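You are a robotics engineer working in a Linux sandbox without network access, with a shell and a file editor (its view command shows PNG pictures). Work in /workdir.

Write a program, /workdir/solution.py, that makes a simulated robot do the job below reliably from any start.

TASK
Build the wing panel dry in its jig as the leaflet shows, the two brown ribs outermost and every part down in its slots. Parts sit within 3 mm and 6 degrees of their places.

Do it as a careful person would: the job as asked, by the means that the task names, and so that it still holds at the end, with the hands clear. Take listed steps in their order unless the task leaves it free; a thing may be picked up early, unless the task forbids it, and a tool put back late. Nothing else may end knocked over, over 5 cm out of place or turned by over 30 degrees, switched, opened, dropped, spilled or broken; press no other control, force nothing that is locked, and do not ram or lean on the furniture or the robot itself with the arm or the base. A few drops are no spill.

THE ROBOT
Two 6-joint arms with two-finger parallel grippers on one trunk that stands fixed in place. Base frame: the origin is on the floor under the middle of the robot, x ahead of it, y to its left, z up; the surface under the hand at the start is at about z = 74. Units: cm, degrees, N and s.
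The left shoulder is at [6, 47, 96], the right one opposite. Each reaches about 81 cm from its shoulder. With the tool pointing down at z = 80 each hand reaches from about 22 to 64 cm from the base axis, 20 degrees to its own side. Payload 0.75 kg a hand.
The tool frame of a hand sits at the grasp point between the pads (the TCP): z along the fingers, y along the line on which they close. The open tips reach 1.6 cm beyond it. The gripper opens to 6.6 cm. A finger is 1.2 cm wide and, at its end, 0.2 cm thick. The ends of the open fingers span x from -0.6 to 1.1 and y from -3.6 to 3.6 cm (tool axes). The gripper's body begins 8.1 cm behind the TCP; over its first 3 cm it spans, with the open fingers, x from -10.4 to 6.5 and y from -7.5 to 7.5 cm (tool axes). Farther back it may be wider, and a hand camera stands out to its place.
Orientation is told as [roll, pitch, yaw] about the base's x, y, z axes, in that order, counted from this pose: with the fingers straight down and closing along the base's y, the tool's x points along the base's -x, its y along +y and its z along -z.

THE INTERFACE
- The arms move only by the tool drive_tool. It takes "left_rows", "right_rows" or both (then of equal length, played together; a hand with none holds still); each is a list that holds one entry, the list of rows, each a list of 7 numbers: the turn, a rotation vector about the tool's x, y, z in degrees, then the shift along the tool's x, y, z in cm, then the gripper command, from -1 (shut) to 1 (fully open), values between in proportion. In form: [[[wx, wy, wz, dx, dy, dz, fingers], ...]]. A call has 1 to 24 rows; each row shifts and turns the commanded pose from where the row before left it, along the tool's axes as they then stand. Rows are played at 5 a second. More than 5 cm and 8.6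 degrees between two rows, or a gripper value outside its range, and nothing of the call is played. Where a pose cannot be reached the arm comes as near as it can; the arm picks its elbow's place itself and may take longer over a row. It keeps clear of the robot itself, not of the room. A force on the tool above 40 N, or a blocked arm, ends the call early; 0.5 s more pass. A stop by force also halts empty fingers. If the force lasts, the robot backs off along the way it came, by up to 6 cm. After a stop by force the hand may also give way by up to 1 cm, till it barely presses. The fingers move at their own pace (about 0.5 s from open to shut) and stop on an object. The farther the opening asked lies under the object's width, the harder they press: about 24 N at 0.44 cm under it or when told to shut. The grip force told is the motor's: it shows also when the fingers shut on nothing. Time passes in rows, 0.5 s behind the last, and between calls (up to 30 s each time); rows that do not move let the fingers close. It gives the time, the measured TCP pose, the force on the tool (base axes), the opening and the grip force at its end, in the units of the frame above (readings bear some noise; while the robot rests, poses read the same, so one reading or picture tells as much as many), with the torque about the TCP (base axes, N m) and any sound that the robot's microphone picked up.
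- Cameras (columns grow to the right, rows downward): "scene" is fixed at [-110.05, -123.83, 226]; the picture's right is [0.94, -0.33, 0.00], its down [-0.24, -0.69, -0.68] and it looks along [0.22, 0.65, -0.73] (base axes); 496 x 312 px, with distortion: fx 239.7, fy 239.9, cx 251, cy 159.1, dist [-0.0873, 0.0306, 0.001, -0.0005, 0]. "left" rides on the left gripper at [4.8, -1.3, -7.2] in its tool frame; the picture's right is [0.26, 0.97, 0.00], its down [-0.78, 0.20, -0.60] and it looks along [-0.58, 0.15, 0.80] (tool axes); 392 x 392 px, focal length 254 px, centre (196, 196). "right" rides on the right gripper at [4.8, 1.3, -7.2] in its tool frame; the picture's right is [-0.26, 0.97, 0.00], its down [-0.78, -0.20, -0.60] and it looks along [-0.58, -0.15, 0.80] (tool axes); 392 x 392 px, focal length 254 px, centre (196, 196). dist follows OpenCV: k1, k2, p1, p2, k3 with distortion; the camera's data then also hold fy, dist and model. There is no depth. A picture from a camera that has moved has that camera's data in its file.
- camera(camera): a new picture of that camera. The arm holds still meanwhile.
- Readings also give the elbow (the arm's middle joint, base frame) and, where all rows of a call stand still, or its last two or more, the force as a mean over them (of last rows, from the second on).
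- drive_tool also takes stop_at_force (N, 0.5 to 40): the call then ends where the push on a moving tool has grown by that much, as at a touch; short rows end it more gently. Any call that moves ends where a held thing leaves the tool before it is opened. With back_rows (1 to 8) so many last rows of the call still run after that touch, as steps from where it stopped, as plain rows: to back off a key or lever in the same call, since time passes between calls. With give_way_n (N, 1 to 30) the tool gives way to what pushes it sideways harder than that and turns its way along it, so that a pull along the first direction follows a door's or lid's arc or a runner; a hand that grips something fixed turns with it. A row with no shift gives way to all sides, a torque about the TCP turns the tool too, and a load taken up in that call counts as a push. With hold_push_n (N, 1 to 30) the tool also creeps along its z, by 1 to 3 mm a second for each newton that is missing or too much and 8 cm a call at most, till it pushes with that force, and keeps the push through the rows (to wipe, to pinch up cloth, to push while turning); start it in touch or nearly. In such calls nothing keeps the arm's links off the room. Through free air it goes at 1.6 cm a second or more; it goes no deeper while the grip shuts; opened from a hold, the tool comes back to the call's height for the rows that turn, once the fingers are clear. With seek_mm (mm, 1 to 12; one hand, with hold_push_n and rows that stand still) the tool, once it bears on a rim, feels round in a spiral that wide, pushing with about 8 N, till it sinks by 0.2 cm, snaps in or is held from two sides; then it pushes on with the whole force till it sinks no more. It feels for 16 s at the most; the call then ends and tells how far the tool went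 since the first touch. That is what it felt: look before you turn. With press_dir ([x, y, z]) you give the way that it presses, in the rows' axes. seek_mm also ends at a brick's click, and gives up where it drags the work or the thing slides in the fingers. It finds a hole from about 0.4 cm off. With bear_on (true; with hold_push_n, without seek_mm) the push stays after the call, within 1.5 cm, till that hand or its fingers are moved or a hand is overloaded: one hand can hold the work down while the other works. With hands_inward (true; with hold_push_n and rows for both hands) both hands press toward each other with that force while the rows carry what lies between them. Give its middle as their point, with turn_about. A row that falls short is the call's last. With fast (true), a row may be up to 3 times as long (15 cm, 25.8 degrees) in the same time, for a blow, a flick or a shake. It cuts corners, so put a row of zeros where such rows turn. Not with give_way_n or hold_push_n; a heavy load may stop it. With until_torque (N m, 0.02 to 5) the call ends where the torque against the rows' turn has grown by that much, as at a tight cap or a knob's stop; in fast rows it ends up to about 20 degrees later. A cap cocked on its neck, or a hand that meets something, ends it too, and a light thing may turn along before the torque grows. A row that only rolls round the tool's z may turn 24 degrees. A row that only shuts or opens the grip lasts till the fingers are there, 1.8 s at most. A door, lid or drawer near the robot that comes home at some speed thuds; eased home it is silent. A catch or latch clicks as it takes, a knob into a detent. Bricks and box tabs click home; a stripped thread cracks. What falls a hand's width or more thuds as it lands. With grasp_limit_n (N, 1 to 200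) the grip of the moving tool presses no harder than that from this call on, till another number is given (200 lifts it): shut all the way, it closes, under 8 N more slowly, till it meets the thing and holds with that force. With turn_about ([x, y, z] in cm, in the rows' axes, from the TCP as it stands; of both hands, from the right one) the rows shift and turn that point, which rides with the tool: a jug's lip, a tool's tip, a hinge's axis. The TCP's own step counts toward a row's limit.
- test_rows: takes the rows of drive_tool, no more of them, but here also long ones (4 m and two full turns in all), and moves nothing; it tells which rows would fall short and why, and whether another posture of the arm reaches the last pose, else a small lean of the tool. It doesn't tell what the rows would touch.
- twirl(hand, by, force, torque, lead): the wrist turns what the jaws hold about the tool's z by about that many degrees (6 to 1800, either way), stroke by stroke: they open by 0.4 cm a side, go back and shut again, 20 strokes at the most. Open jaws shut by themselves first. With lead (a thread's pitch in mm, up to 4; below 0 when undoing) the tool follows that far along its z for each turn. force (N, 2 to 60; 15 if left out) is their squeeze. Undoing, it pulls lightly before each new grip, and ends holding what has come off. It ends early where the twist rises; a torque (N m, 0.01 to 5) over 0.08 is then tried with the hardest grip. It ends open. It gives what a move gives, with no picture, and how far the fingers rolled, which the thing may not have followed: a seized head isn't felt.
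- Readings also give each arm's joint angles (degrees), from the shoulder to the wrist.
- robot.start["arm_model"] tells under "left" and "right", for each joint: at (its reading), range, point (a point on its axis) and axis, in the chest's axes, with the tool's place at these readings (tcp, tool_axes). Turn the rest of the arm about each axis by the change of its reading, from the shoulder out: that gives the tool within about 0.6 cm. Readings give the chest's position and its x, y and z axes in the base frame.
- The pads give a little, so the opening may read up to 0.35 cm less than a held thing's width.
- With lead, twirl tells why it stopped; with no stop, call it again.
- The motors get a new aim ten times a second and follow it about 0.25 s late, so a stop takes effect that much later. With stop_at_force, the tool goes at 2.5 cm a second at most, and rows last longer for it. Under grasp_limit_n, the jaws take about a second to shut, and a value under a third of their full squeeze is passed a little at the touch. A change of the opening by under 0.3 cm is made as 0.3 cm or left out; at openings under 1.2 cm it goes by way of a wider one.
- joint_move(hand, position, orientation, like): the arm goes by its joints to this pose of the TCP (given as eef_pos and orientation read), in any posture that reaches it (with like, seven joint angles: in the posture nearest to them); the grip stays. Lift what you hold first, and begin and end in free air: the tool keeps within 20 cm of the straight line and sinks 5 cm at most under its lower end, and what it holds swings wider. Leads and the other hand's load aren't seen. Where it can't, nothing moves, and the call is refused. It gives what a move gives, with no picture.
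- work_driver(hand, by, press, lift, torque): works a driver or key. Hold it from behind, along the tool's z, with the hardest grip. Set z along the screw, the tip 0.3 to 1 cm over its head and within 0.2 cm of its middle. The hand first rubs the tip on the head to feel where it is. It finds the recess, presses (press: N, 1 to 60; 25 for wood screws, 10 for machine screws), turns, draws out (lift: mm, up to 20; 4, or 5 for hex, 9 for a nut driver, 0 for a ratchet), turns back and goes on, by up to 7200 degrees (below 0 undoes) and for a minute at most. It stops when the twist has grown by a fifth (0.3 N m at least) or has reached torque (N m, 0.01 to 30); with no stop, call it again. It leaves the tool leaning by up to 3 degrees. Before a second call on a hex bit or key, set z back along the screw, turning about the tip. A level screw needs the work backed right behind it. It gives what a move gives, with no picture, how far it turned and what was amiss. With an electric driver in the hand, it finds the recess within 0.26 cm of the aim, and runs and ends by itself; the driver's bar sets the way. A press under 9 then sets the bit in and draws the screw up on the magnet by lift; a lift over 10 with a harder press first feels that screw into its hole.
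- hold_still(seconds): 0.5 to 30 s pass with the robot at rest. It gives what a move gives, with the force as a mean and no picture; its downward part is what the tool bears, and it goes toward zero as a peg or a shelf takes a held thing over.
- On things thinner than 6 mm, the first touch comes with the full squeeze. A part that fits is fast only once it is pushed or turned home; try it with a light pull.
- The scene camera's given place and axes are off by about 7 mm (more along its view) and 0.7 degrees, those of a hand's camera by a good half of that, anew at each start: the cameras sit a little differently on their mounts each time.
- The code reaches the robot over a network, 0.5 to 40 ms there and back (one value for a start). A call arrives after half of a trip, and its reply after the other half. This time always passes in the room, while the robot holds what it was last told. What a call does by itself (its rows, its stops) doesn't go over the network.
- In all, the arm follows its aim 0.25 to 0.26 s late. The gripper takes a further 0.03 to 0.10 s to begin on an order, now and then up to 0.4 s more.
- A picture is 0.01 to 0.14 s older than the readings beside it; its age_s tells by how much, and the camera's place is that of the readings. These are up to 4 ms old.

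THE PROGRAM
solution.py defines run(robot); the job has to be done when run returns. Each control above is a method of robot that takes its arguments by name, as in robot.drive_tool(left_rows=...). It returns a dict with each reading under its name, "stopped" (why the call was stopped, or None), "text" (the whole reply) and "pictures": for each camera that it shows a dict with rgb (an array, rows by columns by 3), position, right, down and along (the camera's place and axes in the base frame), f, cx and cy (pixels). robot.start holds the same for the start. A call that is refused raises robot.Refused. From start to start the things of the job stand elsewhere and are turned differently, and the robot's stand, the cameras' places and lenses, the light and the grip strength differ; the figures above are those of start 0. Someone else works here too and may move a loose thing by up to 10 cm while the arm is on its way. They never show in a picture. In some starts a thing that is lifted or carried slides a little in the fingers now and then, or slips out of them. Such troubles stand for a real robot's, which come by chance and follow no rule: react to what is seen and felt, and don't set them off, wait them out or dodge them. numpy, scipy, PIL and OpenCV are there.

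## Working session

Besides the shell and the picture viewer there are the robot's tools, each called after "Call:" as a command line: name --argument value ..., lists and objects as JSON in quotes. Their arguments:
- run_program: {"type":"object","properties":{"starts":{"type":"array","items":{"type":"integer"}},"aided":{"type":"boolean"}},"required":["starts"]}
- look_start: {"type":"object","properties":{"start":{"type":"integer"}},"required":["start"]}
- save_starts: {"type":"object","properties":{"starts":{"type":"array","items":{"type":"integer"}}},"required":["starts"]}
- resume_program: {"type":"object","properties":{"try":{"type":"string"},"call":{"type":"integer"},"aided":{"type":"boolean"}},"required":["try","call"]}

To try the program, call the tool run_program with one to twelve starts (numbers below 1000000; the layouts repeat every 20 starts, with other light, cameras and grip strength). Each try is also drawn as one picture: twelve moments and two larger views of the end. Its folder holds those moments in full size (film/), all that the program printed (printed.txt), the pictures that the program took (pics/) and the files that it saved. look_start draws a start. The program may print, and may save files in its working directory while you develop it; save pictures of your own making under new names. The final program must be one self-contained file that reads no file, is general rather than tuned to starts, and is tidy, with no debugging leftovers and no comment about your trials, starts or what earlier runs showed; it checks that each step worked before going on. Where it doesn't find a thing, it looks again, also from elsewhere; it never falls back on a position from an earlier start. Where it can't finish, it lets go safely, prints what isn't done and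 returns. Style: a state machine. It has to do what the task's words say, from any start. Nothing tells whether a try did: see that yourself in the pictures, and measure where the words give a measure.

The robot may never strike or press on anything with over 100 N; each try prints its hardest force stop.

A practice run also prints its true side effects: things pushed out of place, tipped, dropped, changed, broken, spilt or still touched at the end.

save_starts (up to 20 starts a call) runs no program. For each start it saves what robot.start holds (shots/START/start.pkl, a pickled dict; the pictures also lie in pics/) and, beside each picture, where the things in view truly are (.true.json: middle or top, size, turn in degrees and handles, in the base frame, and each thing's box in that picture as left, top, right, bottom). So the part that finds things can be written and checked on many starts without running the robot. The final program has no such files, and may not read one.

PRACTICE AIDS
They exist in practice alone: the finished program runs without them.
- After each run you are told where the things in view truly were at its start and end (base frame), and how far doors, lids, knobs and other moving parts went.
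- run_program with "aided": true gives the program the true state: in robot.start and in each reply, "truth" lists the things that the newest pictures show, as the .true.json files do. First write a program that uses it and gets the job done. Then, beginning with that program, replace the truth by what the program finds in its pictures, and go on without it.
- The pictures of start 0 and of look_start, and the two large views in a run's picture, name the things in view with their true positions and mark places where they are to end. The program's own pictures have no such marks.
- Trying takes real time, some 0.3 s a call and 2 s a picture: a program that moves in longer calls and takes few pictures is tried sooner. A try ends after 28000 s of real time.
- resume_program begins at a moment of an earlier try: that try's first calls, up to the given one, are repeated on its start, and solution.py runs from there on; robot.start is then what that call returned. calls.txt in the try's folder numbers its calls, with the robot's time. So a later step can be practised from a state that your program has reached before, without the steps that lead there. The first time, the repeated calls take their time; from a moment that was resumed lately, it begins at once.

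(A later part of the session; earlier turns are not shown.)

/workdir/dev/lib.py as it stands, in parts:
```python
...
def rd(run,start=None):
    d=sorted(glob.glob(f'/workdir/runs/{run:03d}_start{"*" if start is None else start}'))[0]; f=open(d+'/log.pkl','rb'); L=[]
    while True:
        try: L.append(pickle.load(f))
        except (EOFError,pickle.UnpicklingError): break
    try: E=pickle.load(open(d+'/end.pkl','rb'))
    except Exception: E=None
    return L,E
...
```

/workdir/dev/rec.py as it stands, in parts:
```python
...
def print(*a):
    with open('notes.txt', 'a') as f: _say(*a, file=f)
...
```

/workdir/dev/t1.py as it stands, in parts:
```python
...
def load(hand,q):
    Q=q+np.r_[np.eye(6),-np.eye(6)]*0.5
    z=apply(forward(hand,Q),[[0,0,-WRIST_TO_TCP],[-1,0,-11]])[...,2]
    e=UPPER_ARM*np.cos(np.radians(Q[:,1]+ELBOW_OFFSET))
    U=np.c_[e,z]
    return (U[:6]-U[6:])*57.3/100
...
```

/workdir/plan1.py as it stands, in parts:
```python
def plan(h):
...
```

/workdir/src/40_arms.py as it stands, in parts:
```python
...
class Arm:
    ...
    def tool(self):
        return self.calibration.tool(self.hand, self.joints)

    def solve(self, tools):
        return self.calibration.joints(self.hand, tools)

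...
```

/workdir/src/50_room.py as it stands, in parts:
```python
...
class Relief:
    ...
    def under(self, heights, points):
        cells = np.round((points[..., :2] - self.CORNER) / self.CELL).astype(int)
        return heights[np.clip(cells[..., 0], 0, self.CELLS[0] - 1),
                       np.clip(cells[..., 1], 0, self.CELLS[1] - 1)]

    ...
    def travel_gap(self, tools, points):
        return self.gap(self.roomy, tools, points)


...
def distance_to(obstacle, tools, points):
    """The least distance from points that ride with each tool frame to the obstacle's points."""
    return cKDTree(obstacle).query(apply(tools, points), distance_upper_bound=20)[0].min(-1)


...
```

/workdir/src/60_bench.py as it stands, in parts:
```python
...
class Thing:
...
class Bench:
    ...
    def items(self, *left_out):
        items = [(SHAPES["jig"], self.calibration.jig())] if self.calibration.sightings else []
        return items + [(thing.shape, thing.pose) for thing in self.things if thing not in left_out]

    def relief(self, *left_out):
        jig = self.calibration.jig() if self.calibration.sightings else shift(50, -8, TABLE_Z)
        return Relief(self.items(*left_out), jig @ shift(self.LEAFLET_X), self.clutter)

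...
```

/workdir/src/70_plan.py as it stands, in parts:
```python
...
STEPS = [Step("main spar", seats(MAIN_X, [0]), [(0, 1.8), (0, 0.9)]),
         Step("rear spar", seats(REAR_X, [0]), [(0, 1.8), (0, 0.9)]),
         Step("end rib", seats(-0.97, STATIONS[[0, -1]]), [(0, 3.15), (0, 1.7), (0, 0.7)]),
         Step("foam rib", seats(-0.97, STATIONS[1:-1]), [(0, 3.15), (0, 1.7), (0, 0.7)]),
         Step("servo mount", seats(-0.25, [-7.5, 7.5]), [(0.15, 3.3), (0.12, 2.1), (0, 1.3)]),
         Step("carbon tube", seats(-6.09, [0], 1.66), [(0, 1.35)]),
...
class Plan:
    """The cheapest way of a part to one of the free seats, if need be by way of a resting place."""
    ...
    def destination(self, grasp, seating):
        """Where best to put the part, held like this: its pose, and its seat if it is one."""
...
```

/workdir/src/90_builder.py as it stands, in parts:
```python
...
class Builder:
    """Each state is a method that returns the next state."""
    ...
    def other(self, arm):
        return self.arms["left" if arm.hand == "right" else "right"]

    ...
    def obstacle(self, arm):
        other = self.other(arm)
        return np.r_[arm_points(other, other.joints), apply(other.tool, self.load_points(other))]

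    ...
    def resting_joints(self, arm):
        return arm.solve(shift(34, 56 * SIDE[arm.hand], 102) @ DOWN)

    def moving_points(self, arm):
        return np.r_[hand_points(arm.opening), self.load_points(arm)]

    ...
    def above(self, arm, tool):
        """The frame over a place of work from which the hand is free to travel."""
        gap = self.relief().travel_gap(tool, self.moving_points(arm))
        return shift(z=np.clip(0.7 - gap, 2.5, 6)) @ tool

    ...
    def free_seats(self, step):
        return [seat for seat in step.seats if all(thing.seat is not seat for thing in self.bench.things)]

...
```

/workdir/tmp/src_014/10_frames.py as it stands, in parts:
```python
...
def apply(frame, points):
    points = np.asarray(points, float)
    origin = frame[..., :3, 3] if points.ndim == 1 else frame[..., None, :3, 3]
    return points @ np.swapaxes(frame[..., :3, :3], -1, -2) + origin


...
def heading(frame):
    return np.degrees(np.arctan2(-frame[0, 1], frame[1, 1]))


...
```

```bash
cd /workdir; cat src/90_builder.py
```

```text
# ---------------------------------------------------------------- the state machine

FINGERTIP = shift(0.36, 0, TIP)


def grid(xs, ys, z, step):
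    x, y = np.meshgrid(np.arange(xs[0], xs[1] + 0.1, step), np.arange(ys[0], ys[1] + 0.1, step))
    return np.c_[x.ravel(), y.ravel(), np.full(x.size, z)]


def seat_pose(thing, seat):
    """The pose in a seat that is nearest to the part's own."""
    reversed_ = thing.kind in REVERSIBLE and thing.pose[:3, 1] @ seat[:3, 1] < 0
    return seat @ HALF_TURN if reversed_ else seat


def seat_error(thing, seat):
    """How far a part's corners lie from where they belong, along the jig's axes."""
    corners = thing.shape.vertices
    if thing.kind == "carbon tube":
        corners = corners * [0, 1, 0] + thing.shape.centre
    return (apply(thing.pose, corners) - apply(seat_pose(thing, seat), corners)) @ seat[:3, :3]


class Builder:
    """Each state is a method that returns the next state."""

    PATIENCE, TOLERANCE = 9, 0.3

    def __init__(self, robot):
        self.calibration = Calibration()
        self.bench = Bench(self.calibration)
        self.arms = {hand: Arm(robot, hand, self.calibration) for hand in HANDS}
        self.step = self.plan = self.grasp = self.target = self.seat = None
        self.lost_at = self.interrupted = self.reason = None
        self.troubles = self.insertions = self.checks = 0

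    def run(self):
        state = self.start
        while state:
            try:
                state = state()
            except Interrupted as interruption:
                if state != self.recover:
                    self.interrupted = state
                state = self.trouble(str(interruption), self.recover)

    # Helpers

    def other(self, arm):
        return self.arms["left" if arm.hand == "right" else "right"]

    def holds(self, arm):
        return self.grasp is not None and arm is self.plan.arm

    def load_points(self, arm, step=1.5):
        """Points on the part in the hand, in the tool's axes."""
        if not self.holds(arm):
            return np.zeros((0, 3))
        return apply(inverse(self.grasp), self.plan.thing.shape.outline(step))

    def obstacle(self, arm):
        other = self.other(arm)
        return np.r_[arm_points(other, other.joints), apply(other.tool, self.load_points(other))]

    def relief(self):
        return self.bench.relief(*[self.plan.thing] if self.grasp is not None else [])

    def resting_joints(self, arm):
        return arm.solve(shift(34, 56 * SIDE[arm.hand], 102) @ DOWN)

    def moving_points(self, arm):
        return np.r_[hand_points(arm.opening), self.load_points(arm)]

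    def travel(self, arm, joints):
        path = route(arm, arm.joints, joints, self.relief(), self.moving_points(arm), self.obstacle(arm))
        if path is None:
            raise Interrupted("no free way")
        arm.follow(path)

    def park(self, arm):
        if np.abs(arm.joints - self.resting_joints(arm)).max() > 10:
            self.travel(arm, self.resting_joints(arm))

    def above(self, arm, tool):
        """The frame over a place of work from which the hand is free to travel."""
        gap = self.relief().travel_gap(tool, self.moving_points(arm))
        return shift(z=np.clip(0.7 - gap, 2.5, 6)) @ tool

    def picture(self, arm):
        picture, other = arm.picture(), self.other(arm)
        picture.intruders = hand_items(other.tool, other.width)
        return picture

    def look(self, arm, points, distances, worth=lambda joints, shown: shown.mean(1)):
        """Takes a picture from where it is worth most, and tells how well it shows each point."""
        relief, obstacle = self.relief(), self.obstacle(arm)
        arm.opening = FULL_OPENING
        joints, shown = viewpoints(arm, points, distances, relief, obstacle)
        if len(joints):
            values = worth(joints, shown) * (1 - np.abs(joints - arm.joints).max(1) / 1500)
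            for k in np.argsort(-values)[:8]:
                path = route(arm, arm.joints, joints[k], relief, hand_points(FULL_OPENING), obstacle)
                if path is not None:
                    arm.follow(path)
                    return self.picture(arm), shown[k]
        raise Interrupted("no place to look from")

    def look_at(self, arm, thing, distances=(18, 30)):
        """A picture of the whole of a thing, with both its ends."""
        points = apply(thing.pose, thing.shape.outline(2.5))
        ends = norm(points - thing.middle) > 0.4 * thing.length
        return self.look(arm, points, distances,
                         lambda joints, shown: shown.mean(1) + shown[:, ends].min(1))[0]

    def witness(self):
        """A picture of the part at work from the other hand, if that can get to see it."""
        try:
            return [self.look_at(self.other(self.plan.arm), self.plan.thing, (16, 42))]
        except Interrupted:
            return []

    def is_gripped(self):
        return self.plan.width - 0.3 < self.plan.arm.width < self.plan.width + 0.3

    def lower(self, goal, allowance):
        """Lowers the part to a frame, and feels about for the way if it stays too high."""
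        arm, thing = self.plan.arm, self.plan.thing
        about = (shift(*apply(goal @ inverse(self.grasp), thing.shape.centre))
                 @ turn("z", heading(self.calibration.jig())))
        swing = np.degrees(1 / max(thing.length / 2, 6))
        arm.line(goal, pace=0.6, touching=True)
        for reach in (0.15, 0.25, 0.35):
            for x, y, yaw in ((1, 1, 0), (-1, -1, 0), (1, -1, 0), (-1, 1, 0), (0, 0, 1), (0, 0, -1)):
                if arm.miss(goal, FINGERTIP[:3, 3])[2] < allowance:
                    return True
                aside = shift(x * reach, y * reach) @ turn("z", yaw * reach * swing)
                arm.line(about @ aside @ inverse(about) @ goal, pace=0.3, touching=True)
        return False

    def locate(self, thing, guesses, pictures):
        """Fits a part that has been put down; with more freedom only if that fits much better."""
        backdrops = self.bench.backdrops(pictures, thing)
        near = best_fit(thing.shape, guesses[:1], spread(0.15, 0.15, 0.15, 1, 1, 0.7), backdrops, 10)
        far = best_fit(thing.shape, guesses, spread(0.4, 0.5, 0.7, 5, 6, 2), backdrops, 25)
        return far if far.score > 1.15 * near.score + 0.02 else near

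    def is_seated(self, thing, seat):
        return np.abs(seat_error(thing, self.calibration.jig() @ seat)).max() < self.TOLERANCE

    def free_seats(self, step):
        return [seat for seat in step.seats if all(thing.seat is not seat for thing in self.bench.things)]

    def trouble(self, reason, state):
        """Goes on with the state, unless too much has gone wrong since a part was last seated."""
        self.troubles, self.reason = self.troubles + 1, reason
        if self.troubles > self.PATIENCE + 6:
            return self.report
        return self.give_up if self.troubles > self.PATIENCE and state != self.recover else state

    def lose(self, place):
        thing = self.plan.thing
        if thing in self.bench.things:
            self.bench.things.remove(thing)
        self.lost_at, self.grasp = place, None
        return self.trouble(f"the {thing.kind} is not where it was", self.survey)

    # States

    def start(self):
        for arm in self.arms.values():
            arm.jump(self.resting_joints(arm))
        return self.find_jig

    def find_jig(self):
        self.calibration.forget()
        points = grid((42, 64), (-38, 22), TABLE_Z, 5)
        unseen = np.ones(len(points))
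        for _ in range(5):
            picture, shown = self.look(self.arms["right"], points, (35, 50), lambda _, s: s @ unseen)
            if self.bench.find_jig(picture):
                return self.calibrate
            unseen *= 1 - 0.7 * shown
        return self.trouble("the jig was not found", self.find_jig)

    def calibrate(self):
        spots = grid((-10, 10), (-18, 18), RAIL_Z, 4)
        ends = np.abs(spots[:, 1]) > 11
        for hand, arm in self.arms.items():
            def worth(joints, shown):
                news = (np.linalg.slogdet(self.calibration.doubt(hand, joints))[1]
                        - np.linalg.slogdet(self.calibration.picture_noise(hand, joints))[1])
                return news * np.minimum(1, shown[:, ends].mean(1) / 0.35) ** 2

            for _ in range(12):
                if self.calibration.count(hand) < 7:
                    points = apply(self.calibration.jig(), spots)
                    self.bench.learn_from(self.look(arm, points, (18, 32), worth)[0])
            self.park(arm)
            if self.calibration.count(hand) < 6:
                return self.trouble("the jig was not seen often enough", self.find_jig)
        return self.survey

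    def survey(self):
        """Looks over the whole table, or around the place where a part went missing."""
        area, everywhere = self.bench.area(), self.lost_at is None
        if not everywhere:
            area = np.clip(self.lost_at[:2] + [[-13], [13]], *area)
        points = grid(*area.T, TABLE_Z + 1, 4)
        if self.plan is None:
            points = points[~self.bench.on_jig(points)]
        need, pictures = np.full(len(points), 1.6 if everywhere else 2.4), []
        for hand, arm in self.arms.items():
            mine = points[:, 1] * SIDE[hand] > -1
            for _ in range(5 if everywhere else 3):
                if need[mine].sum() < 0.15 * len(points):
                    break
                self.park(self.other(arm))
                picture, shown = self.look(arm, points[mine], (22, 36),
                                           lambda _, shown: np.minimum(shown, need[mine]).sum(1))
                need[mine] = np.maximum(need[mine] - shown, 0)
                pictures.append(picture)
        self.bench.review(pictures, area)
        self.lost_at = None
        return self.choose

    def choose(self):
        self.step = next((step for step in STEPS if self.free_seats(step)), None)
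        if self.step is None:
            return self.check
        loose = [thing for thing in self.bench.things
                 if thing.kind == self.step.kind and thing.seat is None]
        if len(loose) < len(self.free_seats(self.step)) and self.troubles < 4 or not loose:
            return self.trouble(f"a {self.step.kind} was not found", self.survey)
        in_the_way = [thing for thing in loose if self.bench.on_jig(thing.middle)]
        self.plan = min((Plan(thing, self.free_seats(self.step), list(self.arms.values()), self.bench,
                              0.7 * self.troubles) for thing in in_the_way or loose),
                        key=lambda plan: plan.cost)
        if not np.isfinite(self.plan.cost):
            return self.lose(self.plan.thing.middle)
        return self.approach if self.plan.thing.examined else self.examine

    def examine(self):
        """Sees a long part whole, to be sure of its ends and of which way round it lies."""
        arm, thing = self.plan.arm, self.plan.thing
        self.park(self.other(arm))
        pictures = [self.look_at(arm, thing), self.look_at(arm, thing)]
        result = self.bench.match(thing.kind, self.bench.backdrops(pictures, thing),
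                                  thing.middle[:2] + [[-11], [11]], [thing.pose])
        if not is_sure(result):
            return self.lose(thing.middle)
        thing.pose, thing.examined = result.pose, True
        return self.choose

    def approach(self):
        arm, thing = self.plan.arm, self.plan.thing
        self.park(self.other(arm))
        arm.opening = FULL_OPENING
        self.travel(arm, arm.solve(self.above(arm, thing.pose @ self.plan.grasp)))
        doubt = carried(spread(0.25, 0.25, 0.15, 1, 1, 1), adjoint(self.plan.grasp @ FINGERTIP))
        result = best_fit(thing.shape, [thing.pose], doubt,
                          self.bench.backdrops([self.picture(arm)], thing), 18)
        if not is_sure(result):
            return self.lose(thing.middle)
        thing.pose = result.pose
        return self.pick

    def pick(self):
        plan, arm, thing = self.plan, self.plan.arm, self.plan.thing
        tool, tips = thing.pose @ plan.grasp, apply(FINGERTIP, [[0, -2, 0], [0, 2, 0]])
        top = apply(thing.pose, thing.shape.vertices)[:, 2].max() - (tool @ FINGERTIP)[2, 3]
        arm.grip(plan.width + PICK_PLAY)
        arm.line(shift(z=top + 0.5) @ tool)
        arm.settle(shift(z=top + 0.5) @ tool, tips, 0.15)
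        if (tool @ FINGERTIP)[2, 3] < TABLE_Z + 0.35:
            arm.line(shift(z=-0.2) @ tool, pace=0.6, touching=True)
        else:
            arm.line(tool, pace=0.6)
            arm.settle(tool, tips, 0.1, 3)
        arm.grip(0)
        if not self.is_gripped():
            raise Interrupted(f"the fingers missed the {thing.kind}")
        self.grasp = plan.grasp @ from_twist(twist_between(tool, arm.tool) * [1, 0, 1, 0, 1, 0])
        arm.line(self.above(arm, arm.tool), touching=True)
        self.insertions = 0
        return self.carry

    def carry(self):
        arm = self.plan.arm
        seating = self.insertions < 4 and self.troubles <= self.PATIENCE
        self.target, self.seat = self.plan.destination(self.grasp, seating)
        self.park(self.other(arm))
        self.travel(arm, arm.solve(self.above(arm, self.target @ self.grasp)))
        return self.aim

    def aim(self):
        """Measures how the part lies in the fingers."""
        arm, thing = self.plan.arm, self.plan.thing
        if not self.is_gripped():
            raise Interrupted(f"the {thing.kind} has left the fingers")
        thing.pose = arm.tool @ inverse(self.grasp)
        pictures = [self.picture(arm)] + (self.witness() if self.seat is not None else [])
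        backdrops, to_part = self.bench.backdrops(pictures, thing), adjoint(self.grasp @ FINGERTIP)
        rolls = 4 if thing.kind == "trailing edge" else 0.8
        firm, slid = (fit(thing.shape, thing.pose, carried(doubt, to_part), backdrops, radius)
                      for doubt, radius in ((spread(0.2, 0.04, 0.2, rolls, 2, 0.4), 25),
                                            (spread(0.9, 0.05, 0.6, rolls, 9, 0.4), 50)))
        result = slid if slid.score > 1.05 * firm.score else firm
        if not is_sure(result) and self.seat is not None:
            self.insertions += 1
            return self.carry
        if is_sure(result):
            self.grasp = inverse(result.pose) @ arm.tool
        if not np.array_equal(self.plan.destination(self.grasp, self.seat is not None)[0], self.target):
            self.insertions += 0.5
            if self.insertions < 6:
                return self.carry
        return self.insert

    def insert(self):
        arm, tool = self.plan.arm, self.target @ self.grasp
        points, tailward = self.load_points(arm, 3.0), self.calibration.jig()[:3, 0]
        way_in = self.step.way_in if self.seat is not None else [(0, 1.3)]
        entry, *goals = [shift(*aside * tailward + [0, 0, height]) @ tool
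                         for aside, height in [*way_in, (0, -0.3)]]
        arm.line(shift(z=0.5) @ entry)
        arm.settle(shift(z=0.5) @ entry, points, 0.15, 2)
        arm.line(entry, pace=0.6)
        arm.settle(entry, points, 0.1)
        for goal in goals:
            if not self.lower(goal, 0.65 if goal is goals[-1] else 0.35) and self.insertions < 6:
                self.insertions += 1
                arm.line(self.above(arm, tool), touching=True)
                return self.carry
        return self.release

    def release(self):
        arm, thing = self.plan.arm, self.plan.thing
        thing.pose, self.grasp = arm.tool @ inverse(self.grasp), None
        arm.grip(max(self.plan.width + 0.6, 1.3))
        arm.line(self.above(arm, arm.tool))
        return self.inspect if self.troubles <= self.PATIENCE else self.give_up

    def inspect(self):
        arm, thing = self.plan.arm, self.plan.thing
        arm.grip(FULL_OPENING)
        guesses = [self.target if self.seat is None else seat_pose(thing, self.calibration.jig() @ self.seat),
                   thing.pose]
        pictures = [self.picture(arm)] + ([] if self.seat is None else [self.picture(self.other(arm))])
        for second_look in (False, True):
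            if second_look:
                self.park(self.other(arm))
                pictures = pictures[:1] + [self.look_at(arm, thing, (14, 26)) for _ in range(2)]
            result = self.locate(thing, guesses, pictures)
            if is_sure(result):
                thing.pose = result.pose
                if self.seat is None:
                    return self.choose if self.insertions < 4 else self.trouble(
                        f"the {thing.kind} did not go into its slots", self.choose)
                if self.is_seated(thing, self.seat):
                    thing.seat, self.troubles = self.seat, 0
                    return self.choose
        if not is_sure(result):
            return self.lose(thing.middle)
        return self.trouble(f"the {thing.kind} is not down in its slots", self.choose)

    def check(self):
        """Looks the whole panel over once more."""
        pictures = []
        for arm in self.arms.values():
            self.park(self.other(arm))
            points = apply(self.calibration.jig(), grid((-10, 10), (-16, 16), 4, 4))
            need = np.ones(len(points))
            for _ in range(2):
                picture, shown = self.look(arm, points, (18, 30), lambda _, shown: shown @ need)
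                need *= 1 - 0.8 * shown
                pictures.append(picture)
        for thing in self.bench.things:
            if thing.seat is not None:
                result = self.locate(thing, [seat_pose(thing, self.calibration.jig() @ thing.seat)], pictures)
                thing.pose = result.pose
        return self.finish

    def recover(self):
        """Brings the hands up into free air, and goes on by what they hold."""
        if self.grasp is not None and not self.is_gripped():
            self.grasp, self.lost_at = None, self.plan.arm.tool[:3, 3]
        elif self.interrupted == self.pick and self.grasp is None:
            self.lost_at = self.plan.thing.middle
        if "force" in self.reason and self.interrupted not in (self.pick, self.insert, self.release):
            self.bench.clutter = min(self.bench.clutter + 2, 12)
        for arm in self.arms.values():
            if not self.holds(arm) and arm.opening < FULL_OPENING:
                arm.grip(min(max(arm.width, self.plan.width) + 0.8, FULL_OPENING))
            if self.relief().travel_gap(arm.tool, self.moving_points(arm)) < 1.5:
                arm.line(self.above(arm, arm.tool), touching=True)
            if not arm.in_step:
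                arm.jump(arm.slack())
        if self.grasp is not None:
            return self.carry
        if self.troubles > self.PATIENCE:
            return self.give_up
        if self.lost_at is not None and self.interrupted != self.survey:
            return self.lose(self.lost_at)
        return self.inspect if self.interrupted == self.release else self.interrupted

    def give_up(self):
        return self.carry if self.grasp is not None else self.finish

    def finish(self):
        for arm in self.arms.values():
            arm.opening = FULL_OPENING
            self.park(arm)
        return self.report

    def report(self):
        left = [f"{step.kind} ({len(self.free_seats(step))})" for step in STEPS if self.free_seats(step)]
        if left:
            print(f"Not done, since {self.reason}. Not in place: {', '.join(left)}.")
        else:
            print("The wing panel is built.")


def run(robot):
    Builder(robot).run()
```

```bash
cd /workdir; cat dev/rec.py dev/watch.py dev/lib.py dev/m.py dev/t3.py dev/t_plan.py dev/t_find.py dev/par
```

```text
# ---- development only
import pickle as _pickle, time as _time, traceback as _tb
_say = print
def print(*a):
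    with open('notes.txt', 'a') as f: _say(*a, file=f)
class _Recorder:
    def __init__(s, robot):
        s.r = robot; s.start = robot.start; s.Refused = robot.Refused; s.n = 0; s.clock = 0
        s.f = open('log.pkl', 'wb'); _pickle.dump(('start', {}, robot.start), s.f)
    def __getattr__(s, name):
        def call(**k):
            try: r = getattr(s.r, name)(**k)
            except s.Refused as e:
                _pickle.dump((name, k, str(e)), s.f); print('REFUSED', name, e); raise
            s.n += 1; s.clock = r.get('clock', s.clock)
            _pickle.dump((name, k, r), s.f); s.f.flush()
            if r.get('stopped'): print('  STOPPED', s.n, r['stopped'])
            return r
        return call
_plain_run = run
def run(robot):
    rec = _Recorder(robot); b = Builder(rec); np.set_printoptions(suppress=True, precision=2, linewidth=200)
    if 'watch' in globals(): watch(b, rec)
    try: b.run()
    except Exception: print(_tb.format_exc()); _say(_tb.format_exc()[-700:])
    _say('seated', sum(t.seat is not None for t in b.bench.things), 'troubles', open('notes.txt').read().count('TROUBLE'), b.reason, 'calls', rec.n, 'clock', rec.clock, 'cpu', round(_time.process_time()))
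    _pickle.dump(dict(values=b.calibration.values, sightings=b.calibration.sightings, expected=b.calibration.expected, covariance=b.calibration.covariance,
                      things=[(t.kind, t.pose) for t in b.bench.things], bare=b.bench.bare.astype(np.float16)), open('end.pkl', 'wb'))


def watch(b, rec):
    g = globals(); snaps = []
    def wrap(cls, name, after):
        plain = getattr(cls, name)
        def w(s, *a, **k):
            r = plain(s, *a, **k); after(s, r, *a, **k); return r
        w.__name__ = name; setattr(cls, name, w)
    def state(name):
        plain = getattr(Builder, name)
        def w(s, *a):
            p = s.plan
            print(f'[{rec.n}] {name}' + (f' {p.thing.kind} {p.arm.hand} cost {p.cost:.1f} lean {np.degrees(np.arccos(-p.grasp[2,2])):.0f} at {(p.grasp@FINGERTIP)[:3,3]}' if name in ('approach',) else ''))
            snaps.append(dict(n=rec.n, state=name, values=s.calibration.values.copy(), things=[(t.kind, t.pose.copy(), None if t.seat is None else t.seat.copy(), t.examined) for t in s.bench.things],
                              index=s.bench.things.index(p.thing) if p and p.thing in s.bench.things else None, hand=p and p.arm.hand, grasp=s.grasp, target=s.target, seat=s.seat,
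                              arms={h: (a.trim.copy(), a.command.copy(), a.opening) for h, a in s.arms.items()}))
            _pickle.dump(snaps, open('snaps.pkl', 'wb'))
            before = s.grasp
            try: r = plain(s, *a)
            except Interrupted as e: print('   INTERRUPTED', e); raise
            p = s.plan
            if name == 'pick' and s.grasp is not None: print('   width', round(p.arm.width, 2), 'grasp', twist_between(p.grasp @ FINGERTIP, s.grasp @ FINGERTIP))
            if name == 'aim' and s.grasp is not None and before is not None: print('   in hand', twist_between(before @ FINGERTIP, s.grasp @ FINGERTIP), 'width', round(p.arm.width, 2))
            if name == 'inspect':
                print('  ', 'SEAT' if s.seat is not None else 'rest', s.target[:3, 3], 'OK' if p.thing.seat is not None else '')
            if name == 'survey': print('   missing', {k: s.bench.missing(k) for k in KIT if s.bench.missing(k)})
            return r
        w.__name__ = name; setattr(Builder, name, w)
    for name in ('find_jig calibrate survey examine approach pick carry aim insert release inspect recover finish press check give_up').split():
        if hasattr(Builder, name): state(name)
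    wrap(Builder, 'trouble', lambda s, r, reason, state: print('   TROUBLE', s.troubles, reason))
    def located(s, r, thing, guesses, pictures):
        if r.count: print('   located', thing.kind, round(float(r.score), 2), r.count, twist_between(guesses[0], r.pose), 'max', np.abs(apply(r.pose, thing.shape.vertices) - apply(guesses[0], thing.shape.vertices)).max(0))
    wrap(Builder, 'locate', located)
    fit0 = g['fit']
    def fit2(shape, guess, *a, **k):
        r = fit0(shape, guess, *a, **k)
        if snaps and snaps[-1]['state'] in ('approach', 'aim'): print('   fit', round(float(r.score), 2), r.count, twist_between(guess, r.pose))
        return r
    g['fit'] = fit2
    def moved(s, r, goals, touching=False):
        if snaps and snaps[-1]['state'] in ('pick', 'insert'):
            goal = s.calibration.tool(s.hand, goals[-1]); t = twist_between(goal @ FINGERTIP, s.tool @ FINGERTIP)
            print(f'     {rec.n} z {(goal@FINGERTIP)[2,3]:.2f} miss', goal[:3, :3] @ t[:3], goal[:3, :3] @ t[3:])
    wrap(Arm, 'glide', moved)
import sys,glob,pickle,json,time
sys.path[:0]=['/workdir']
from tools import sheet,zoom,plot
for f in sorted(glob.glob('/workdir/src/*.py')): exec(compile(open(f).read(),f,'exec'))
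np.set_printoptions(suppress=True,precision=2,linewidth=200)
NAMES={'main spar':'main spar','rear spar':'rear spar','end rib':'end rib','foam core rib':'foam rib','servo mount':'servo mount','carbon tube':'carbon tube','spruce stringer':'stringer','leading edge strip':'leading edge','trailing edge strip':'trailing edge','spar holder':'spar holder','rib holder':'rib holder','strip holder':'strip holder'}
def read_q(r,h):
    T=shift(*r[h+'_eef_pos']); T[:3,:3]=Rotation.from_euler('xyz',r[h+'_orientation'],degrees=True).as_matrix()
    return backward(h,T@DOWN)
TAB=(SHAPES['table'],shift(50,0,74))
def overlay(pic,items,back=(TAB,),s=2,gamma=0.8,text=''):
    im=cv2.resize((255*(pic.rgb[:,:,::-1]/255)**gamma).astype(np.uint8),None,fx=s,fy=s,interpolation=cv2.INTER_CUBIC)
    for k,(sh,T) in enumerate(items):
        d=Drawing(pic,list(back)+[x for j,x in enumerate(items) if j!=k])
        P=d.visible_edges(sh,T)[0]
        for u in (project(P)+0.5)*s-0.5: cv2.circle(im,tuple(np.round(u*16).astype(int)),int(6*s),[(0,0,255),(0,255,0),(255,0,255),(0,255,255)][k%4],-1,cv2.LINE_AA,4)
    m=cv2.resize(pic.hidden().astype(np.uint8),None,fx=s,fy=s,interpolation=cv2.INTER_NEAREST)
    cv2.drawContours(im,cv2.findContours(m,cv2.RETR_LIST,cv2.CHAIN_APPROX_NONE)[0],-1,(255,120,0),1)
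    cv2.putText(im,text,(5,15),0,0.5,(0,255,255),1)
    return im
def rd(run,start=None):
    d=sorted(glob.glob(f'/workdir/runs/{run:03d}_start{"*" if start is None else start}'))[0]; f=open(d+'/log.pkl','rb'); L=[]
    while True:
        try: L.append(pickle.load(f))
        except (EOFError,pickle.UnpicklingError): break
    try: E=pickle.load(open(d+'/end.pkl','rb'))
    except Exception: E=None
    return L,E
def restore(E):
    cal=Calibration(); cal.values=E['values']; cal.sightings=E['sightings']; cal.expected=E['expected']; cal.covariance=E['covariance']; return cal
def pictures(L,cal):
    out=[]; last=L[0][2]
    for n,(name,k,r) in enumerate(L):
        if isinstance(r,str): continue
        if name=='camera':
            h=k['camera']; p=Picture(r['pictures'][h]['rgb'],h,read_q(last,h),last[h+'_width'],cal); p.n=n; p.truth=r.get('truth'); p.raw=r['pictures'][h]; out.append(p)
        else: last=r
    return out
def survey_run(k): return rd(9 if k==1 else 10 if k<=10 else 11,k)
def truths(L):
    out={}
    for name,k,r in L:
        if isinstance(r,dict):
            for t in r.get('truth') or []:
                if t['name'] in NAMES: out[(NAMES[t['name']],tuple(np.round(t['centre'][:2])))]=t
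    return [(k[0],t) for k,t in out.items()]
def compare(things,T):
    rows=[]
    for th in things:
        c=apply(th.pose,th.shape.centre); cand=[t for k,t in T if k==th.kind]
        if not cand: rows.append((th.kind,c,None,None,None)); continue
        t=min(cand,key=lambda t:norm(np.array(t['centre'])-c)); dy=heading(th.pose)-t['yaw']-90-(90 if th.kind=='strip holder' else 0)*0
        rows.append((th.kind,c,np.array(t['centre']),dy,t))
    A=np.array([r[1][:2] for r in rows if r[2] is not None]); B=np.array([r[2][:2] for r in rows if r[2] is not None])
    if not len(A): return []
    w=np.ones(len(A)); J=np.zeros((len(A),2,3)); J[:,0,0]=J[:,1,1]=1; J[:,0,2]=-A[:,1]/57.3; J[:,1,2]=(A[:,0]-50)/57.3
    for _ in range(10):
        x=np.linalg.solve(np.einsum('n,nij,nik->jk',w,J,J)+1e-3*np.eye(3),np.einsum('n,nij,ni->j',w,J,B-A)); w=1/(1+(norm(B-A-J@x)/0.15)**2)
    out=[]
    for kind,c,tc,dy,t in rows:
        if tc is None: out.append((kind,None,None)); continue
        e=c+[x[0]-c[1]*x[2]/57.3,x[1]+(c[0]-50)*x[2]/57.3,0]-tc
        per=90 if kind=='strip holder' else 180 if kind in('main spar','rear spar','carbon tube','stringer','spar holder','rib holder','strip holder') else 360
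        out.append((kind,e,(dy+x[2]+per/2)%per-per/2))
    return out

def show(back,sh,T,s=3,rot=True):
    P,_,n,*c=back.visible_edges(sh,T); px=project(P)
    if not len(P): return np.zeros((10,10,3),np.uint8)
    lk,off,best=find_steps(back.picture.rgb,px,n,*c,3)
    w=(best*np.exp(-0.5*(off/0.8)**2)).max(1)
    im=cv2.resize((255*(back.picture.rgb[:,:,::-1]/255)**0.7).astype(np.uint8),None,fx=s,fy=s,interpolation=cv2.INTER_CUBIC)
    md=cv2.resize((255*(back.with_shape(sh,T).image()[:,:,::-1]/255)**0.7).astype(np.uint8),None,fx=s,fy=s,interpolation=cv2.INTER_NEAREST)
    for u,v in zip((px+0.5)*s-0.5,w): cv2.circle(md,tuple(np.round(u).astype(int)),2,(0,int(255*min(1,2*v)),int(255*min(1,2-2*v))),-1)
    lo=(np.clip(px.min(0)-10,0,391)*s).astype(int); hi=(np.clip(px.max(0)+10,0,391)*s).astype(int); w=np.s_[lo[1]:hi[1],lo[0]:hi[0]]
    return np.vstack([im[w],md[w]]) if hi[0]-lo[0]>hi[1]-lo[1] or not rot else np.rot90(np.hstack([im[w],md[w]]),-1).copy()

def moment(run,start,state,n):
    """bench, pictures and the thing at the state that began at call n; poses as after that state"""
    L,E=rd(run,start); d=glob.glob(f'/workdir/runs/{run:03d}_start{start}')[0]; S=pickle.load(open(d+'/snaps.pkl','rb'))
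    j=[i for i,s in enumerate(S) if s['n']==n and s['state']==state][0]; s=S[j]; nx=S[min(j+1,len(S)-1)]
    cal=restore(E); cal.values=s['values']; b=Bench(cal); b.things=[Thing(t[0],t[1]) for t in s['things']]
    P=[p for p in pictures(L,cal) if n<p.n<=(nx['n'] if nx is not s else 10**6)]
    for p in P:
        last=[r for nm,k,r in L[:p.n] if nm!='camera' and not isinstance(r,str)][-1]; o='left' if p.hand=='right' else 'right'
        p.intruders=hand_items(cal.tool(o,read_q(last,o)),last[o+'_width']); p.last=last
    th=b.things[s['index']] if s['index'] is not None else None
    if th and s['grasp'] is not None and P: th.pose=cal.tool(s['hand'],read_q(P[0].last,s['hand']))@inverse(nx['grasp'] if nx['grasp'] is not None else s['grasp'])
    elif th and len(nx['things'])==len(s['things']): th.pose=nx['things'][s['index']][1]
    return b,P,th,s
def dots(back,sh,T,s=2,gamma=0.6,box=None):
    P,_,n,*c=back.visible_edges(sh,T); px=project(P)
    im=cv2.resize((255*(back.picture.rgb[:,:,::-1]/255)**gamma).astype(np.uint8),None,fx=s,fy=s,interpolation=cv2.INTER_CUBIC)
    if len(P):
        lk,off,best=find_steps(back.picture.rgb,px,n,*c,3); w=(best*np.exp(-0.5*(off/0.8)**2)).max(1)
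        for u,v in zip((px+0.5)*s-0.5,w): cv2.circle(im,tuple(np.round(u*16).astype(int)),14,(0,int(255*min(1,2*v)),int(255*min(1,2-2*v))),-1,cv2.LINE_AA,4)
    return im if box is None else im[box[1]*s:box[3]*s,box[0]*s:box[2]*s]

def joint_log(L):
    """(n, hand, start measured, commands[], end measured, reply) for drive calls"""
    cmd={}; last=L[0][2]; out=[]
    for n,(name,k,r) in enumerate(L):
        if isinstance(r,str) or name in('camera','start'): continue
        if name=='joint_move': cmd[k['hand']]=reading_to_frame(k['position'],k['orientation'])
        if name=='drive_tool':
            for h in HANDS:
                if h+'_rows' in k:
                    T=cmd[h]; Q=[backward(h,T)]
                    for row in k[h+'_rows'][0]: T=T@from_twist(row[3:6]+row[:3]); Q.append(backward(h,T))
                    cmd[h]=T if not r['stopped'] else forward(h,read_q(r,h)); out.append((n,h,read_q(last,h),np.array(Q),read_q(r,h),r))
        last=r
    return out
from lib import *
run,start=int(sys.argv[1]),int(sys.argv[2]); out=[]
for a in sys.argv[3:]:
    st,n=a.split(':'); b,P,th,s=moment(run,start,st,int(n))
    out+=[dots(B,th.shape,th.pose) for B in b.backdrops(P,th)]
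sheet(out,'/workdir/tmp/a.png',3 if len(out)!=4 else 2,0.75 if len(out)>4 else 0.8)
from lib import *
run,start=int(sys.argv[1]),int(sys.argv[2])
S=pickle.load(open(glob.glob(f'/workdir/runs/{run:03d}_start{start}')[0]+'/snaps.pkl','rb'))
import lib
_rd=rd(run,start); rd=lambda *a:_rd; lib.rd=rd
for st in sys.argv[3:]:
  print(st)
  for s in S:
    if s['state']!=st: continue
    b,P,th,s=moment(run,start,st,s['n']); B=b.backdrops(P,th); cal=b.calibration
    tool=cal.tool(s['hand'],read_q([p for p in P if p.hand==s['hand']][0].last,s['hand']))
    if st=='inspect':
        g=s['target']; r=fit(th.shape,g,spread(0.2,0.2,0.3,1.5,2,1),B,14); t=twist_between(g,r.pose)
    if st=='aim':
        g=tool@inverse(s['grasp']); r=fit(th.shape,g,carried(spread(0.2,0.04,0.2,0.8,2,0.4),adjoint(s['grasp']@FINGERTIP)),B,25); t=twist_between(g,r.pose)
    if st=='approach':
        g=s['things'][s['index']][1]; tip=shift(*apply(inverse(g)@tool,[0,0,3])*[1,1,0]); r=fit(th.shape,g,carried(spread(0.25,0.25,0.15,1,1,1),adjoint(tip)),B,18); t=twist_between(g,r.pose)
    print(f"{s['n']:4d} {th.kind:13s}{s['hand'][0]} {len(P)} {r.score:.2f} {r.count:4d}",t,'  sd',np.sqrt(np.diag(r.covariance))[:3])
from lib import *
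class FakeArm:
    def __init__(s,hand,cal): s.hand=hand; s.calibration=cal
    def solve(s,t): return s.calibration.joints(s.hand,t)
for k in map(int,sys.argv[1:]):
    L,E=survey_run(k); cal=restore(E); b=Bench(cal); t=time.time(); arms=[FakeArm(h,cal) for h in HANDS]
    b.things=[Thing(a,c) for a,c in pickle.load(open(f'tmp/things{k}.pkl','rb'))]; b.bare=np.load(f'tmp/bare{k}.npy'); out=[]
    for step in STEPS:
        free=list(step.seats); out.append('| '+step.kind[:4])
        while free:
            loose=[x for x in b.things if x.kind==step.kind and x.seat is None]
            if not loose: out.append('MISSING'); break
            th=min(loose,key=lambda x:x.middle[1])
            for _ in range(4):
                p=Plan(th,free,arms,b)
                if not np.isfinite(p.cost): out.append('NOPLAN'); seat=free[0]; th.pose=cal.jig()@seat; break
                T,seat=p.destination(p.grasp); th.pose=T; roll=np.degrees(np.arcsin(T[2,0]))
                out.append(f"{p.arm.hand[0]}{p.cost:.0f}"+('>' if seat is None else '')+(f'roll{roll:.0f}' if abs(roll)>2 else '')+(f'g{abs(np.degrees(np.arcsin(p.grasp[0,2]))):.0f}' if step.kind=='trailing edge' else ''))
                if seat is not None: break
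            else: out.append('LOOP'); seat=free[0]
            th.seat=seat; free=[s for s in free if s is not seat]
    print(k,cal.jig()[:2,3].round(),' '.join(out).replace('> ','>'),round(time.time()-t))
from lib import *
for k in map(int,sys.argv[1:]):
    L,E=survey_run(k); cal=restore(E); P=pictures(L,cal)[-10:]; b=Bench(cal); t=time.time()
    b.review(P,b.area())
    out=[]
    for j,(th,c) in enumerate(zip(b.things,compare(b.things,truths(L)))):
        bad=c[1] is None or abs(c[1]).max()>0.3 or abs(c[2])>1.5
        if bad: out.append(f"BAD {th.kind[:7]}"+(f' {c[1]} {c[2]:.1f}' if c[1] is not None else ''))
    print(k,'; '.join(out),{kk:b.missing(kk) for kk in KIT if b.missing(kk)},round(time.time()-t))
    pickle.dump([(th.kind,th.pose) for th in b.things],open(f'tmp/things{k}.pkl','wb')); np.save(f'tmp/bare{k}.npy',b.bare)
#!/bin/sh
# dev/par script [starts...]: two processes
s=$1; shift; cd /workdir
[ $# -eq 0 ] && set -- 0 1 2 3 4 5 6 7 8 9 10 11 12 13 14 15 16 17 18 19
a=""; b=""; i=0; for k in "$@"; do if [ $((i%2)) -eq 0 ]; then a="$a $k"; else b="$b $k"; fi; i=$((i+1)); done
export OMP_NUM_THREADS=1 OPENBLAS_NUM_THREADS=1
python3 -u $s $a > tmp/o1 2>&1 & python3 -u $s $b > tmp/o2 2>&1; wait; cat tmp/o1 tmp/o2 | sed 's/array//g; s/np.float64//g; s/np.int64//g'
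```

```bash
cd /workdir; ls runs | tail -12; ls runs/015_start0 runs/015_start0/film; tail -40 runs/015_start0/notes.txt | cut -c1-170
```

```text
011_start19
012_start2
013_start2
014_start2
015_start0
015_start1
015_start2
015_start3
015_start4
015_start5
015_start6
015_start7
runs/015_start0:
calls.txt
end.pkl
film
film.png
log.pkl
notes.txt
pics
printed.txt
snaps.pkl
solution.py

runs/015_start0/film:
00_0s.png
01_52s.png
02_96s.png
03_141s.png
04_232s.png
05_334s.png
06_463s.png
07_633s.png
08_870s.png
09_1017s.png
10_1188s.png
11_1358s.png
     704 z 79.28 miss [ 0.04  0.02 -0.02] [ 0.19 -0.15 -0.2 ]
     705 z 79.43 miss [-0.05 -0.03 -0.03] [-0.02  0.24 -0.05]
     706 z 78.13 miss [-0.06  0.04 -0.17] [-0.02  0.16  0.2 ]
     707 z 77.38 miss [ 0.01 -0.03 -0.03] [-0.01  0.06  0.01]
     708 z 76.38 miss [-0.02 -0.03  0.35] [ 0.1   0.17 -0.04]
[708] release
[711] inspect
   located leading edge 0.31 326 [-0.06  0.06 -0.03 -0.37 -0.37  0.3 ] max [0.16 0.08 0.14]
   SEAT [48.05  0.84 76.15] OK
   TROUBLE 1 the trailing edge is not where it was
[715] survey
   missing {}
   TROUBLE 2 the trailing edge is not where it was
[722] survey
   missing {}
   TROUBLE 3 the trailing edge is not where it was
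[728] survey
   missing {}
   TROUBLE 4 the trailing edge is not where it was
[734] survey
   missing {}
   TROUBLE 5 the trailing edge is not where it was
[740] survey
   missing {}
   TROUBLE 6 the trailing edge is not where it was
[746] survey
   missing {}
   TROUBLE 7 the trailing edge is not where it was
[752] survey
   missing {}
   TROUBLE 8 the trailing edge is not where it was
[758] survey
   missing {}
   TROUBLE 9 the trailing edge is not where it was
[764] survey
   missing {}
   TROUBLE 10 the trailing edge is not where it was
[770] give_up
[770] finish
Not done, since the trailing edge is not where it was. Not in place: trailing edge (1).
```

View /workdir/start0/pics/000_scene.png

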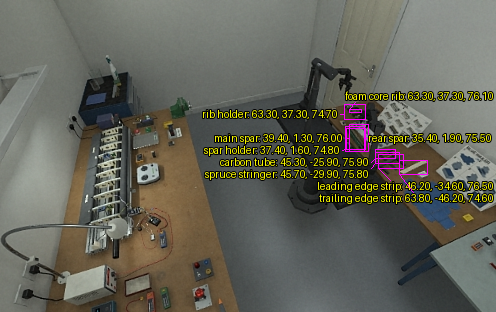

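View /workdir/runs/015_start0/film.png

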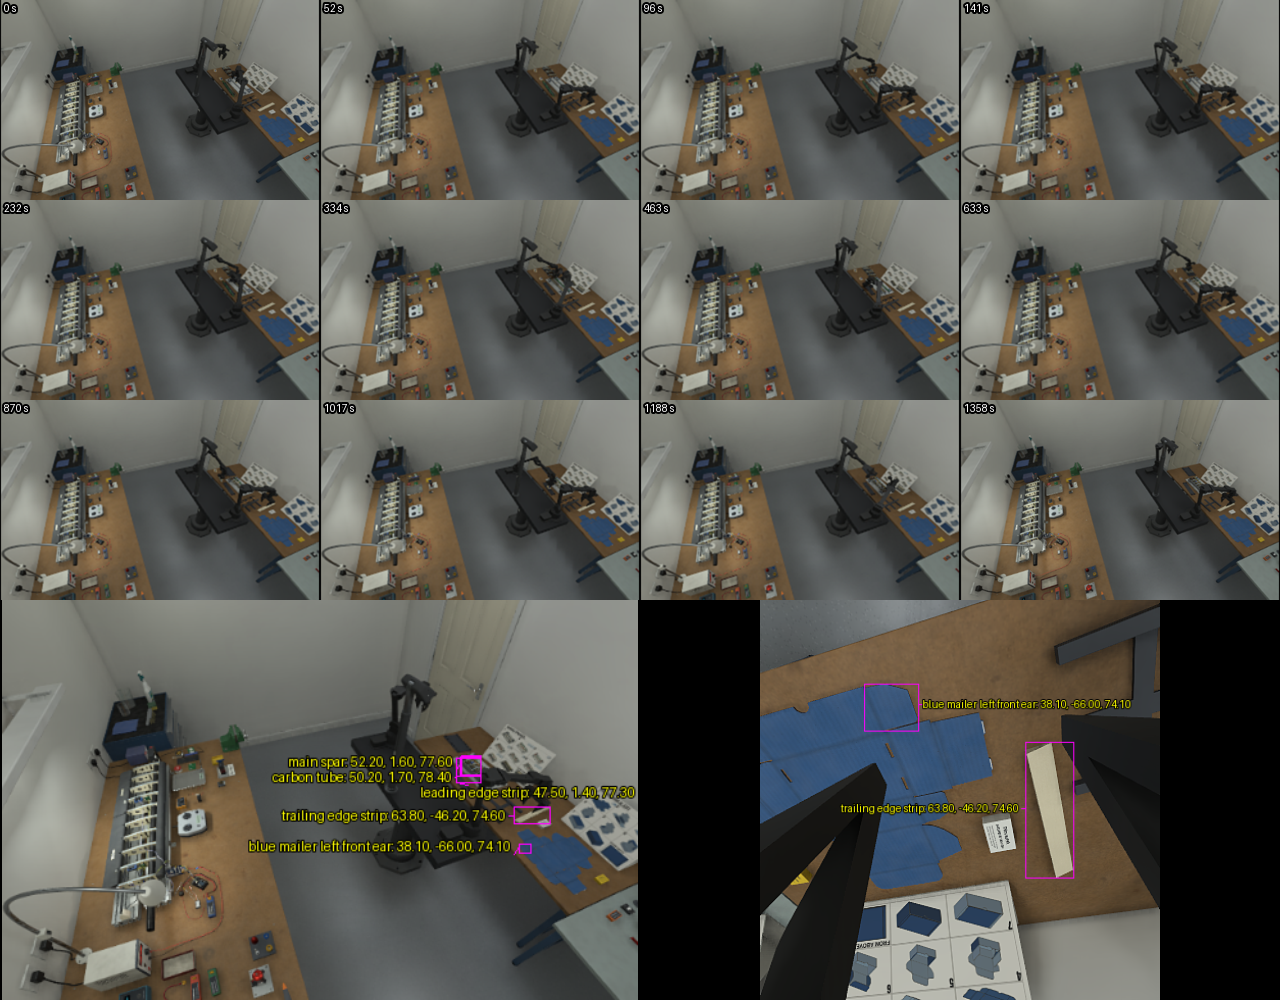

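```bash
cd /workdir; grep -v "miss \[" runs/015_start6/notes.txt | tail -60 | cut -c1-170; grep -n "no free way" -B8 runs/015_start6/notes.txt | head -30 | cut -c1-170
```

```text
[827] release
[830] inspect
   located leading edge 0.57 369 [-0.02  0.42  0.   -0.8  -0.39 -0.05] max [0.05 0.45 0.22]
   located leading edge 0.56 769 [-0.03  0.07  0.02  0.13 -0.33 -0.04] max [0.06 0.07 0.06]
   SEAT [ 42.88 -17.96  76.15] OK
[841] examine
[846] approach trailing edge right cost 1.2 lean 12 at [-0.   -2.5   0.08]
   fit 0.91 194 [-0.06 -0.04 -0.02 -0.1   0.07  0.04]
[850] pick
   width 3.65 grasp [ 0.14 -0.   -0.09 -0.    0.36  0.  ]
[857] carry
   INTERRUPTED no free way
   TROUBLE 1 no free way
[857] recover
[858] carry
   INTERRUPTED no free way
   TROUBLE 2 no free way
[858] recover
[858] carry
   INTERRUPTED no free way
   TROUBLE 3 no free way
[858] recover
[858] carry
   INTERRUPTED no free way
   TROUBLE 4 no free way
[858] recover
[858] carry
   INTERRUPTED no free way
   TROUBLE 5 no free way
[858] recover
[858] carry
   INTERRUPTED no free way
   TROUBLE 6 no free way
[858] recover
[858] carry
   INTERRUPTED no free way
   TROUBLE 7 no free way
[858] recover
[858] carry
   INTERRUPTED no free way
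   TROUBLE 8 no free way
[858] recover
[858] carry
   INTERRUPTED no free way
   TROUBLE 9 no free way
[858] recover
[858] carry
   INTERRUPTED no free way
   TROUBLE 10 no free way
[858] recover
[858] carry
[860] aim
   fit 0.92 182 [-0.01  0.   -0.    0.16  0.43  0.11]
   fit 0.8 182 [-0.01 -0.01 -0.    0.2   0.41  0.11]
   in hand [ 0.    0.   -0.01 -0.44 -0.16  0.02] width 3.65
[861] insert
[868] release
[871] give_up
[871] finish
Not done, since no free way. Not in place: trailing edge (1).
31-[105] approach rear spar right cost 0.2 lean 0 at [0.   1.3  0.55]
32-   fit 0.55 290 [-0.03 -0.02 -0.   -0.04 -0.41 -0.13]
33-[108] pick
34-     111 z 76.32 miss [0.12 0.04 0.04] [ 0.02 -0.09 -0.19]
35-     112 z 74.56 miss [ 0.03  0.04 -0.06] [ 0.08 -0.14 -0.04]
36-     115 z 78.69 miss [-0.02 -0.16 -0.16] [-0.42  0.    0.03]
37-   width 0.42 grasp [-0.07  0.    0.07 -0.   -0.08 -0.  ]
38-[115] carry
39:   INTERRUPTED no free way
40:   TROUBLE 1 no free way
--
630-[846] approach trailing edge right cost 1.2 lean 12 at [-0.   -2.5   0.08]
631-   fit 0.91 194 [-0.06 -0.04 -0.02 -0.1   0.07  0.04]
632-[850] pick
633-     853 z 75.78 miss [ 0.02 -0.07 -0.04] [ 0.2  -0.14  0.14]
634-     854 z 73.89 miss [ 0.02 -0.08  0.27] [-0.11 -0.17 -0.07]
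635-     857 z 78.42 miss [-0.1   0.11 -0.09] [ 0.22  0.21 -0.03]
636-   width 3.65 grasp [ 0.14 -0.   -0.09 -0.    0.36  0.  ]
637-[857] carry
638:   INTERRUPTED no free way
639:   TROUBLE 1 no free way
640-[857] recover
641-[858] carry
642:   INTERRUPTED no free way
643:   TROUBLE 2 no free way
644-[858] recover
645-[858] carry
646:   INTERRUPTED no free way
647:   TROUBLE 3 no free way
648-[858] recover
```

```bash
cd /workdir; cat >> dev/lib.py <<'EOF'

class FakeRobot:
    class Refused(Exception): pass
    def __init__(s,start): s.start=start
def builder_at(run,start,state,n):
    """a Builder as it was when that state began"""
    L,E=rd(run,start); d=glob.glob(f'/workdir/runs/{run:03d}_start{start}')[0]; S=pickle.load(open(d+'/snaps.pkl','rb'))
    s=[s for s in S if s['n']==n and s['state']==state][0]
    last=[r for nm,k,r in L[:n+1] if nm!='camera' and not isinstance(r,str)][-1]
    B=Builder(FakeRobot(last)); cal=B.calibration; cal.values=s['values']; cal.sightings=E['sightings']; cal.expected=E['expected']; cal.covariance=E['covariance']
    B.bench.bare=E['bare'].astype(np.float32)
    for kind,pose,seat,ex in s['things']:
        t=Thing(kind,pose); t.examined=ex
        if seat is not None: t.seat=[x for st in STEPS for x in st.seats if np.allclose(x,seat)][0]
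        B.bench.things.append(t)
    for h,a in B.arms.items(): a.trim,a.command,a.opening=s['arms'][h]; a.in_step=True
    B.step=next((st for st in STEPS if B.free_seats(st)),None); B.snap=s
    return B
EOF
cd dev; cat > /tmp/t.py <<'EOF'
from lib import *
B=builder_at(15,6,'carry',858); s=B.snap; th=B.bench.things[s['index']]; arm=B.arms[s['hand']]
print(arm.joints, arm.tool[:3,3], heading(th.pose), th.pose[:3,3])
B.plan=Plan(th,B.free_seats(B.step),list(B.arms.values()),B.bench,0); B.plan.arm=arm; B.grasp=s['grasp']
T,seat=B.plan.destination(B.grasp,True); goal=arm.solve(B.above(arm,T@B.grasp)); print(goal,T[:3,3],heading(T))
o=B.other(arm); print(o.joints,B.resting_joints(o))
share=np.linspace(0,1,41); rel=B.relief(); pts=B.moving_points(arm)
d=arm.calibration.tool(arm.hand,arm.joints+share[:,None]*(goal-arm.joints))
print(rel.travel_gap(d,pts)); print(distance_to(B.obstacle(arm),d,pts))
P=apply(d[20],pts); k=(P[:,2]-rel.under(rel.roomy,P)).argmin(); print(P[k])
EOF
cp /tmp/t.py t_x.py; python3 t_x.py
```

```text
[-17.5   43.69  69.35   4.35  55.97 151.  ] [ 60.97 -62.31  82.28] -82.43829852923483 [ 64.13 -61.93  74.01]
[ 22.39  55.79  49.72  10.35  70.5  107.19] [ 59.11 -17.81  76.15] 0.5373053536734195
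[-18.35 -11.03 109.38   2.64  82.06 -19.83] [-18.08 -10.75 109.32   2.95  82.14 -19.57]
[  3.08   3.03   2.95   2.87   2.8    2.73 -20.25 -20.32 -20.39 -20.45 -20.52 -20.58 -20.64 -20.7  -20.76 -20.82 -20.87 -20.93 -20.98 -21.03 -21.08 -21.12 -21.16 -21.21 -21.25 -20.87 -19.8  -18.34
 -16.88 -15.42 -13.96 -12.49 -10.65  -9.18  -7.32  -5.47  -3.61  -1.75   0.49   0.75   0.7 ]
[inf inf inf inf inf inf inf inf inf inf inf inf inf inf inf inf inf inf inf inf inf inf inf inf inf inf inf inf inf inf inf inf inf inf inf inf inf inf inf inf inf]
[ 75.26 -27.01  79.32]
```

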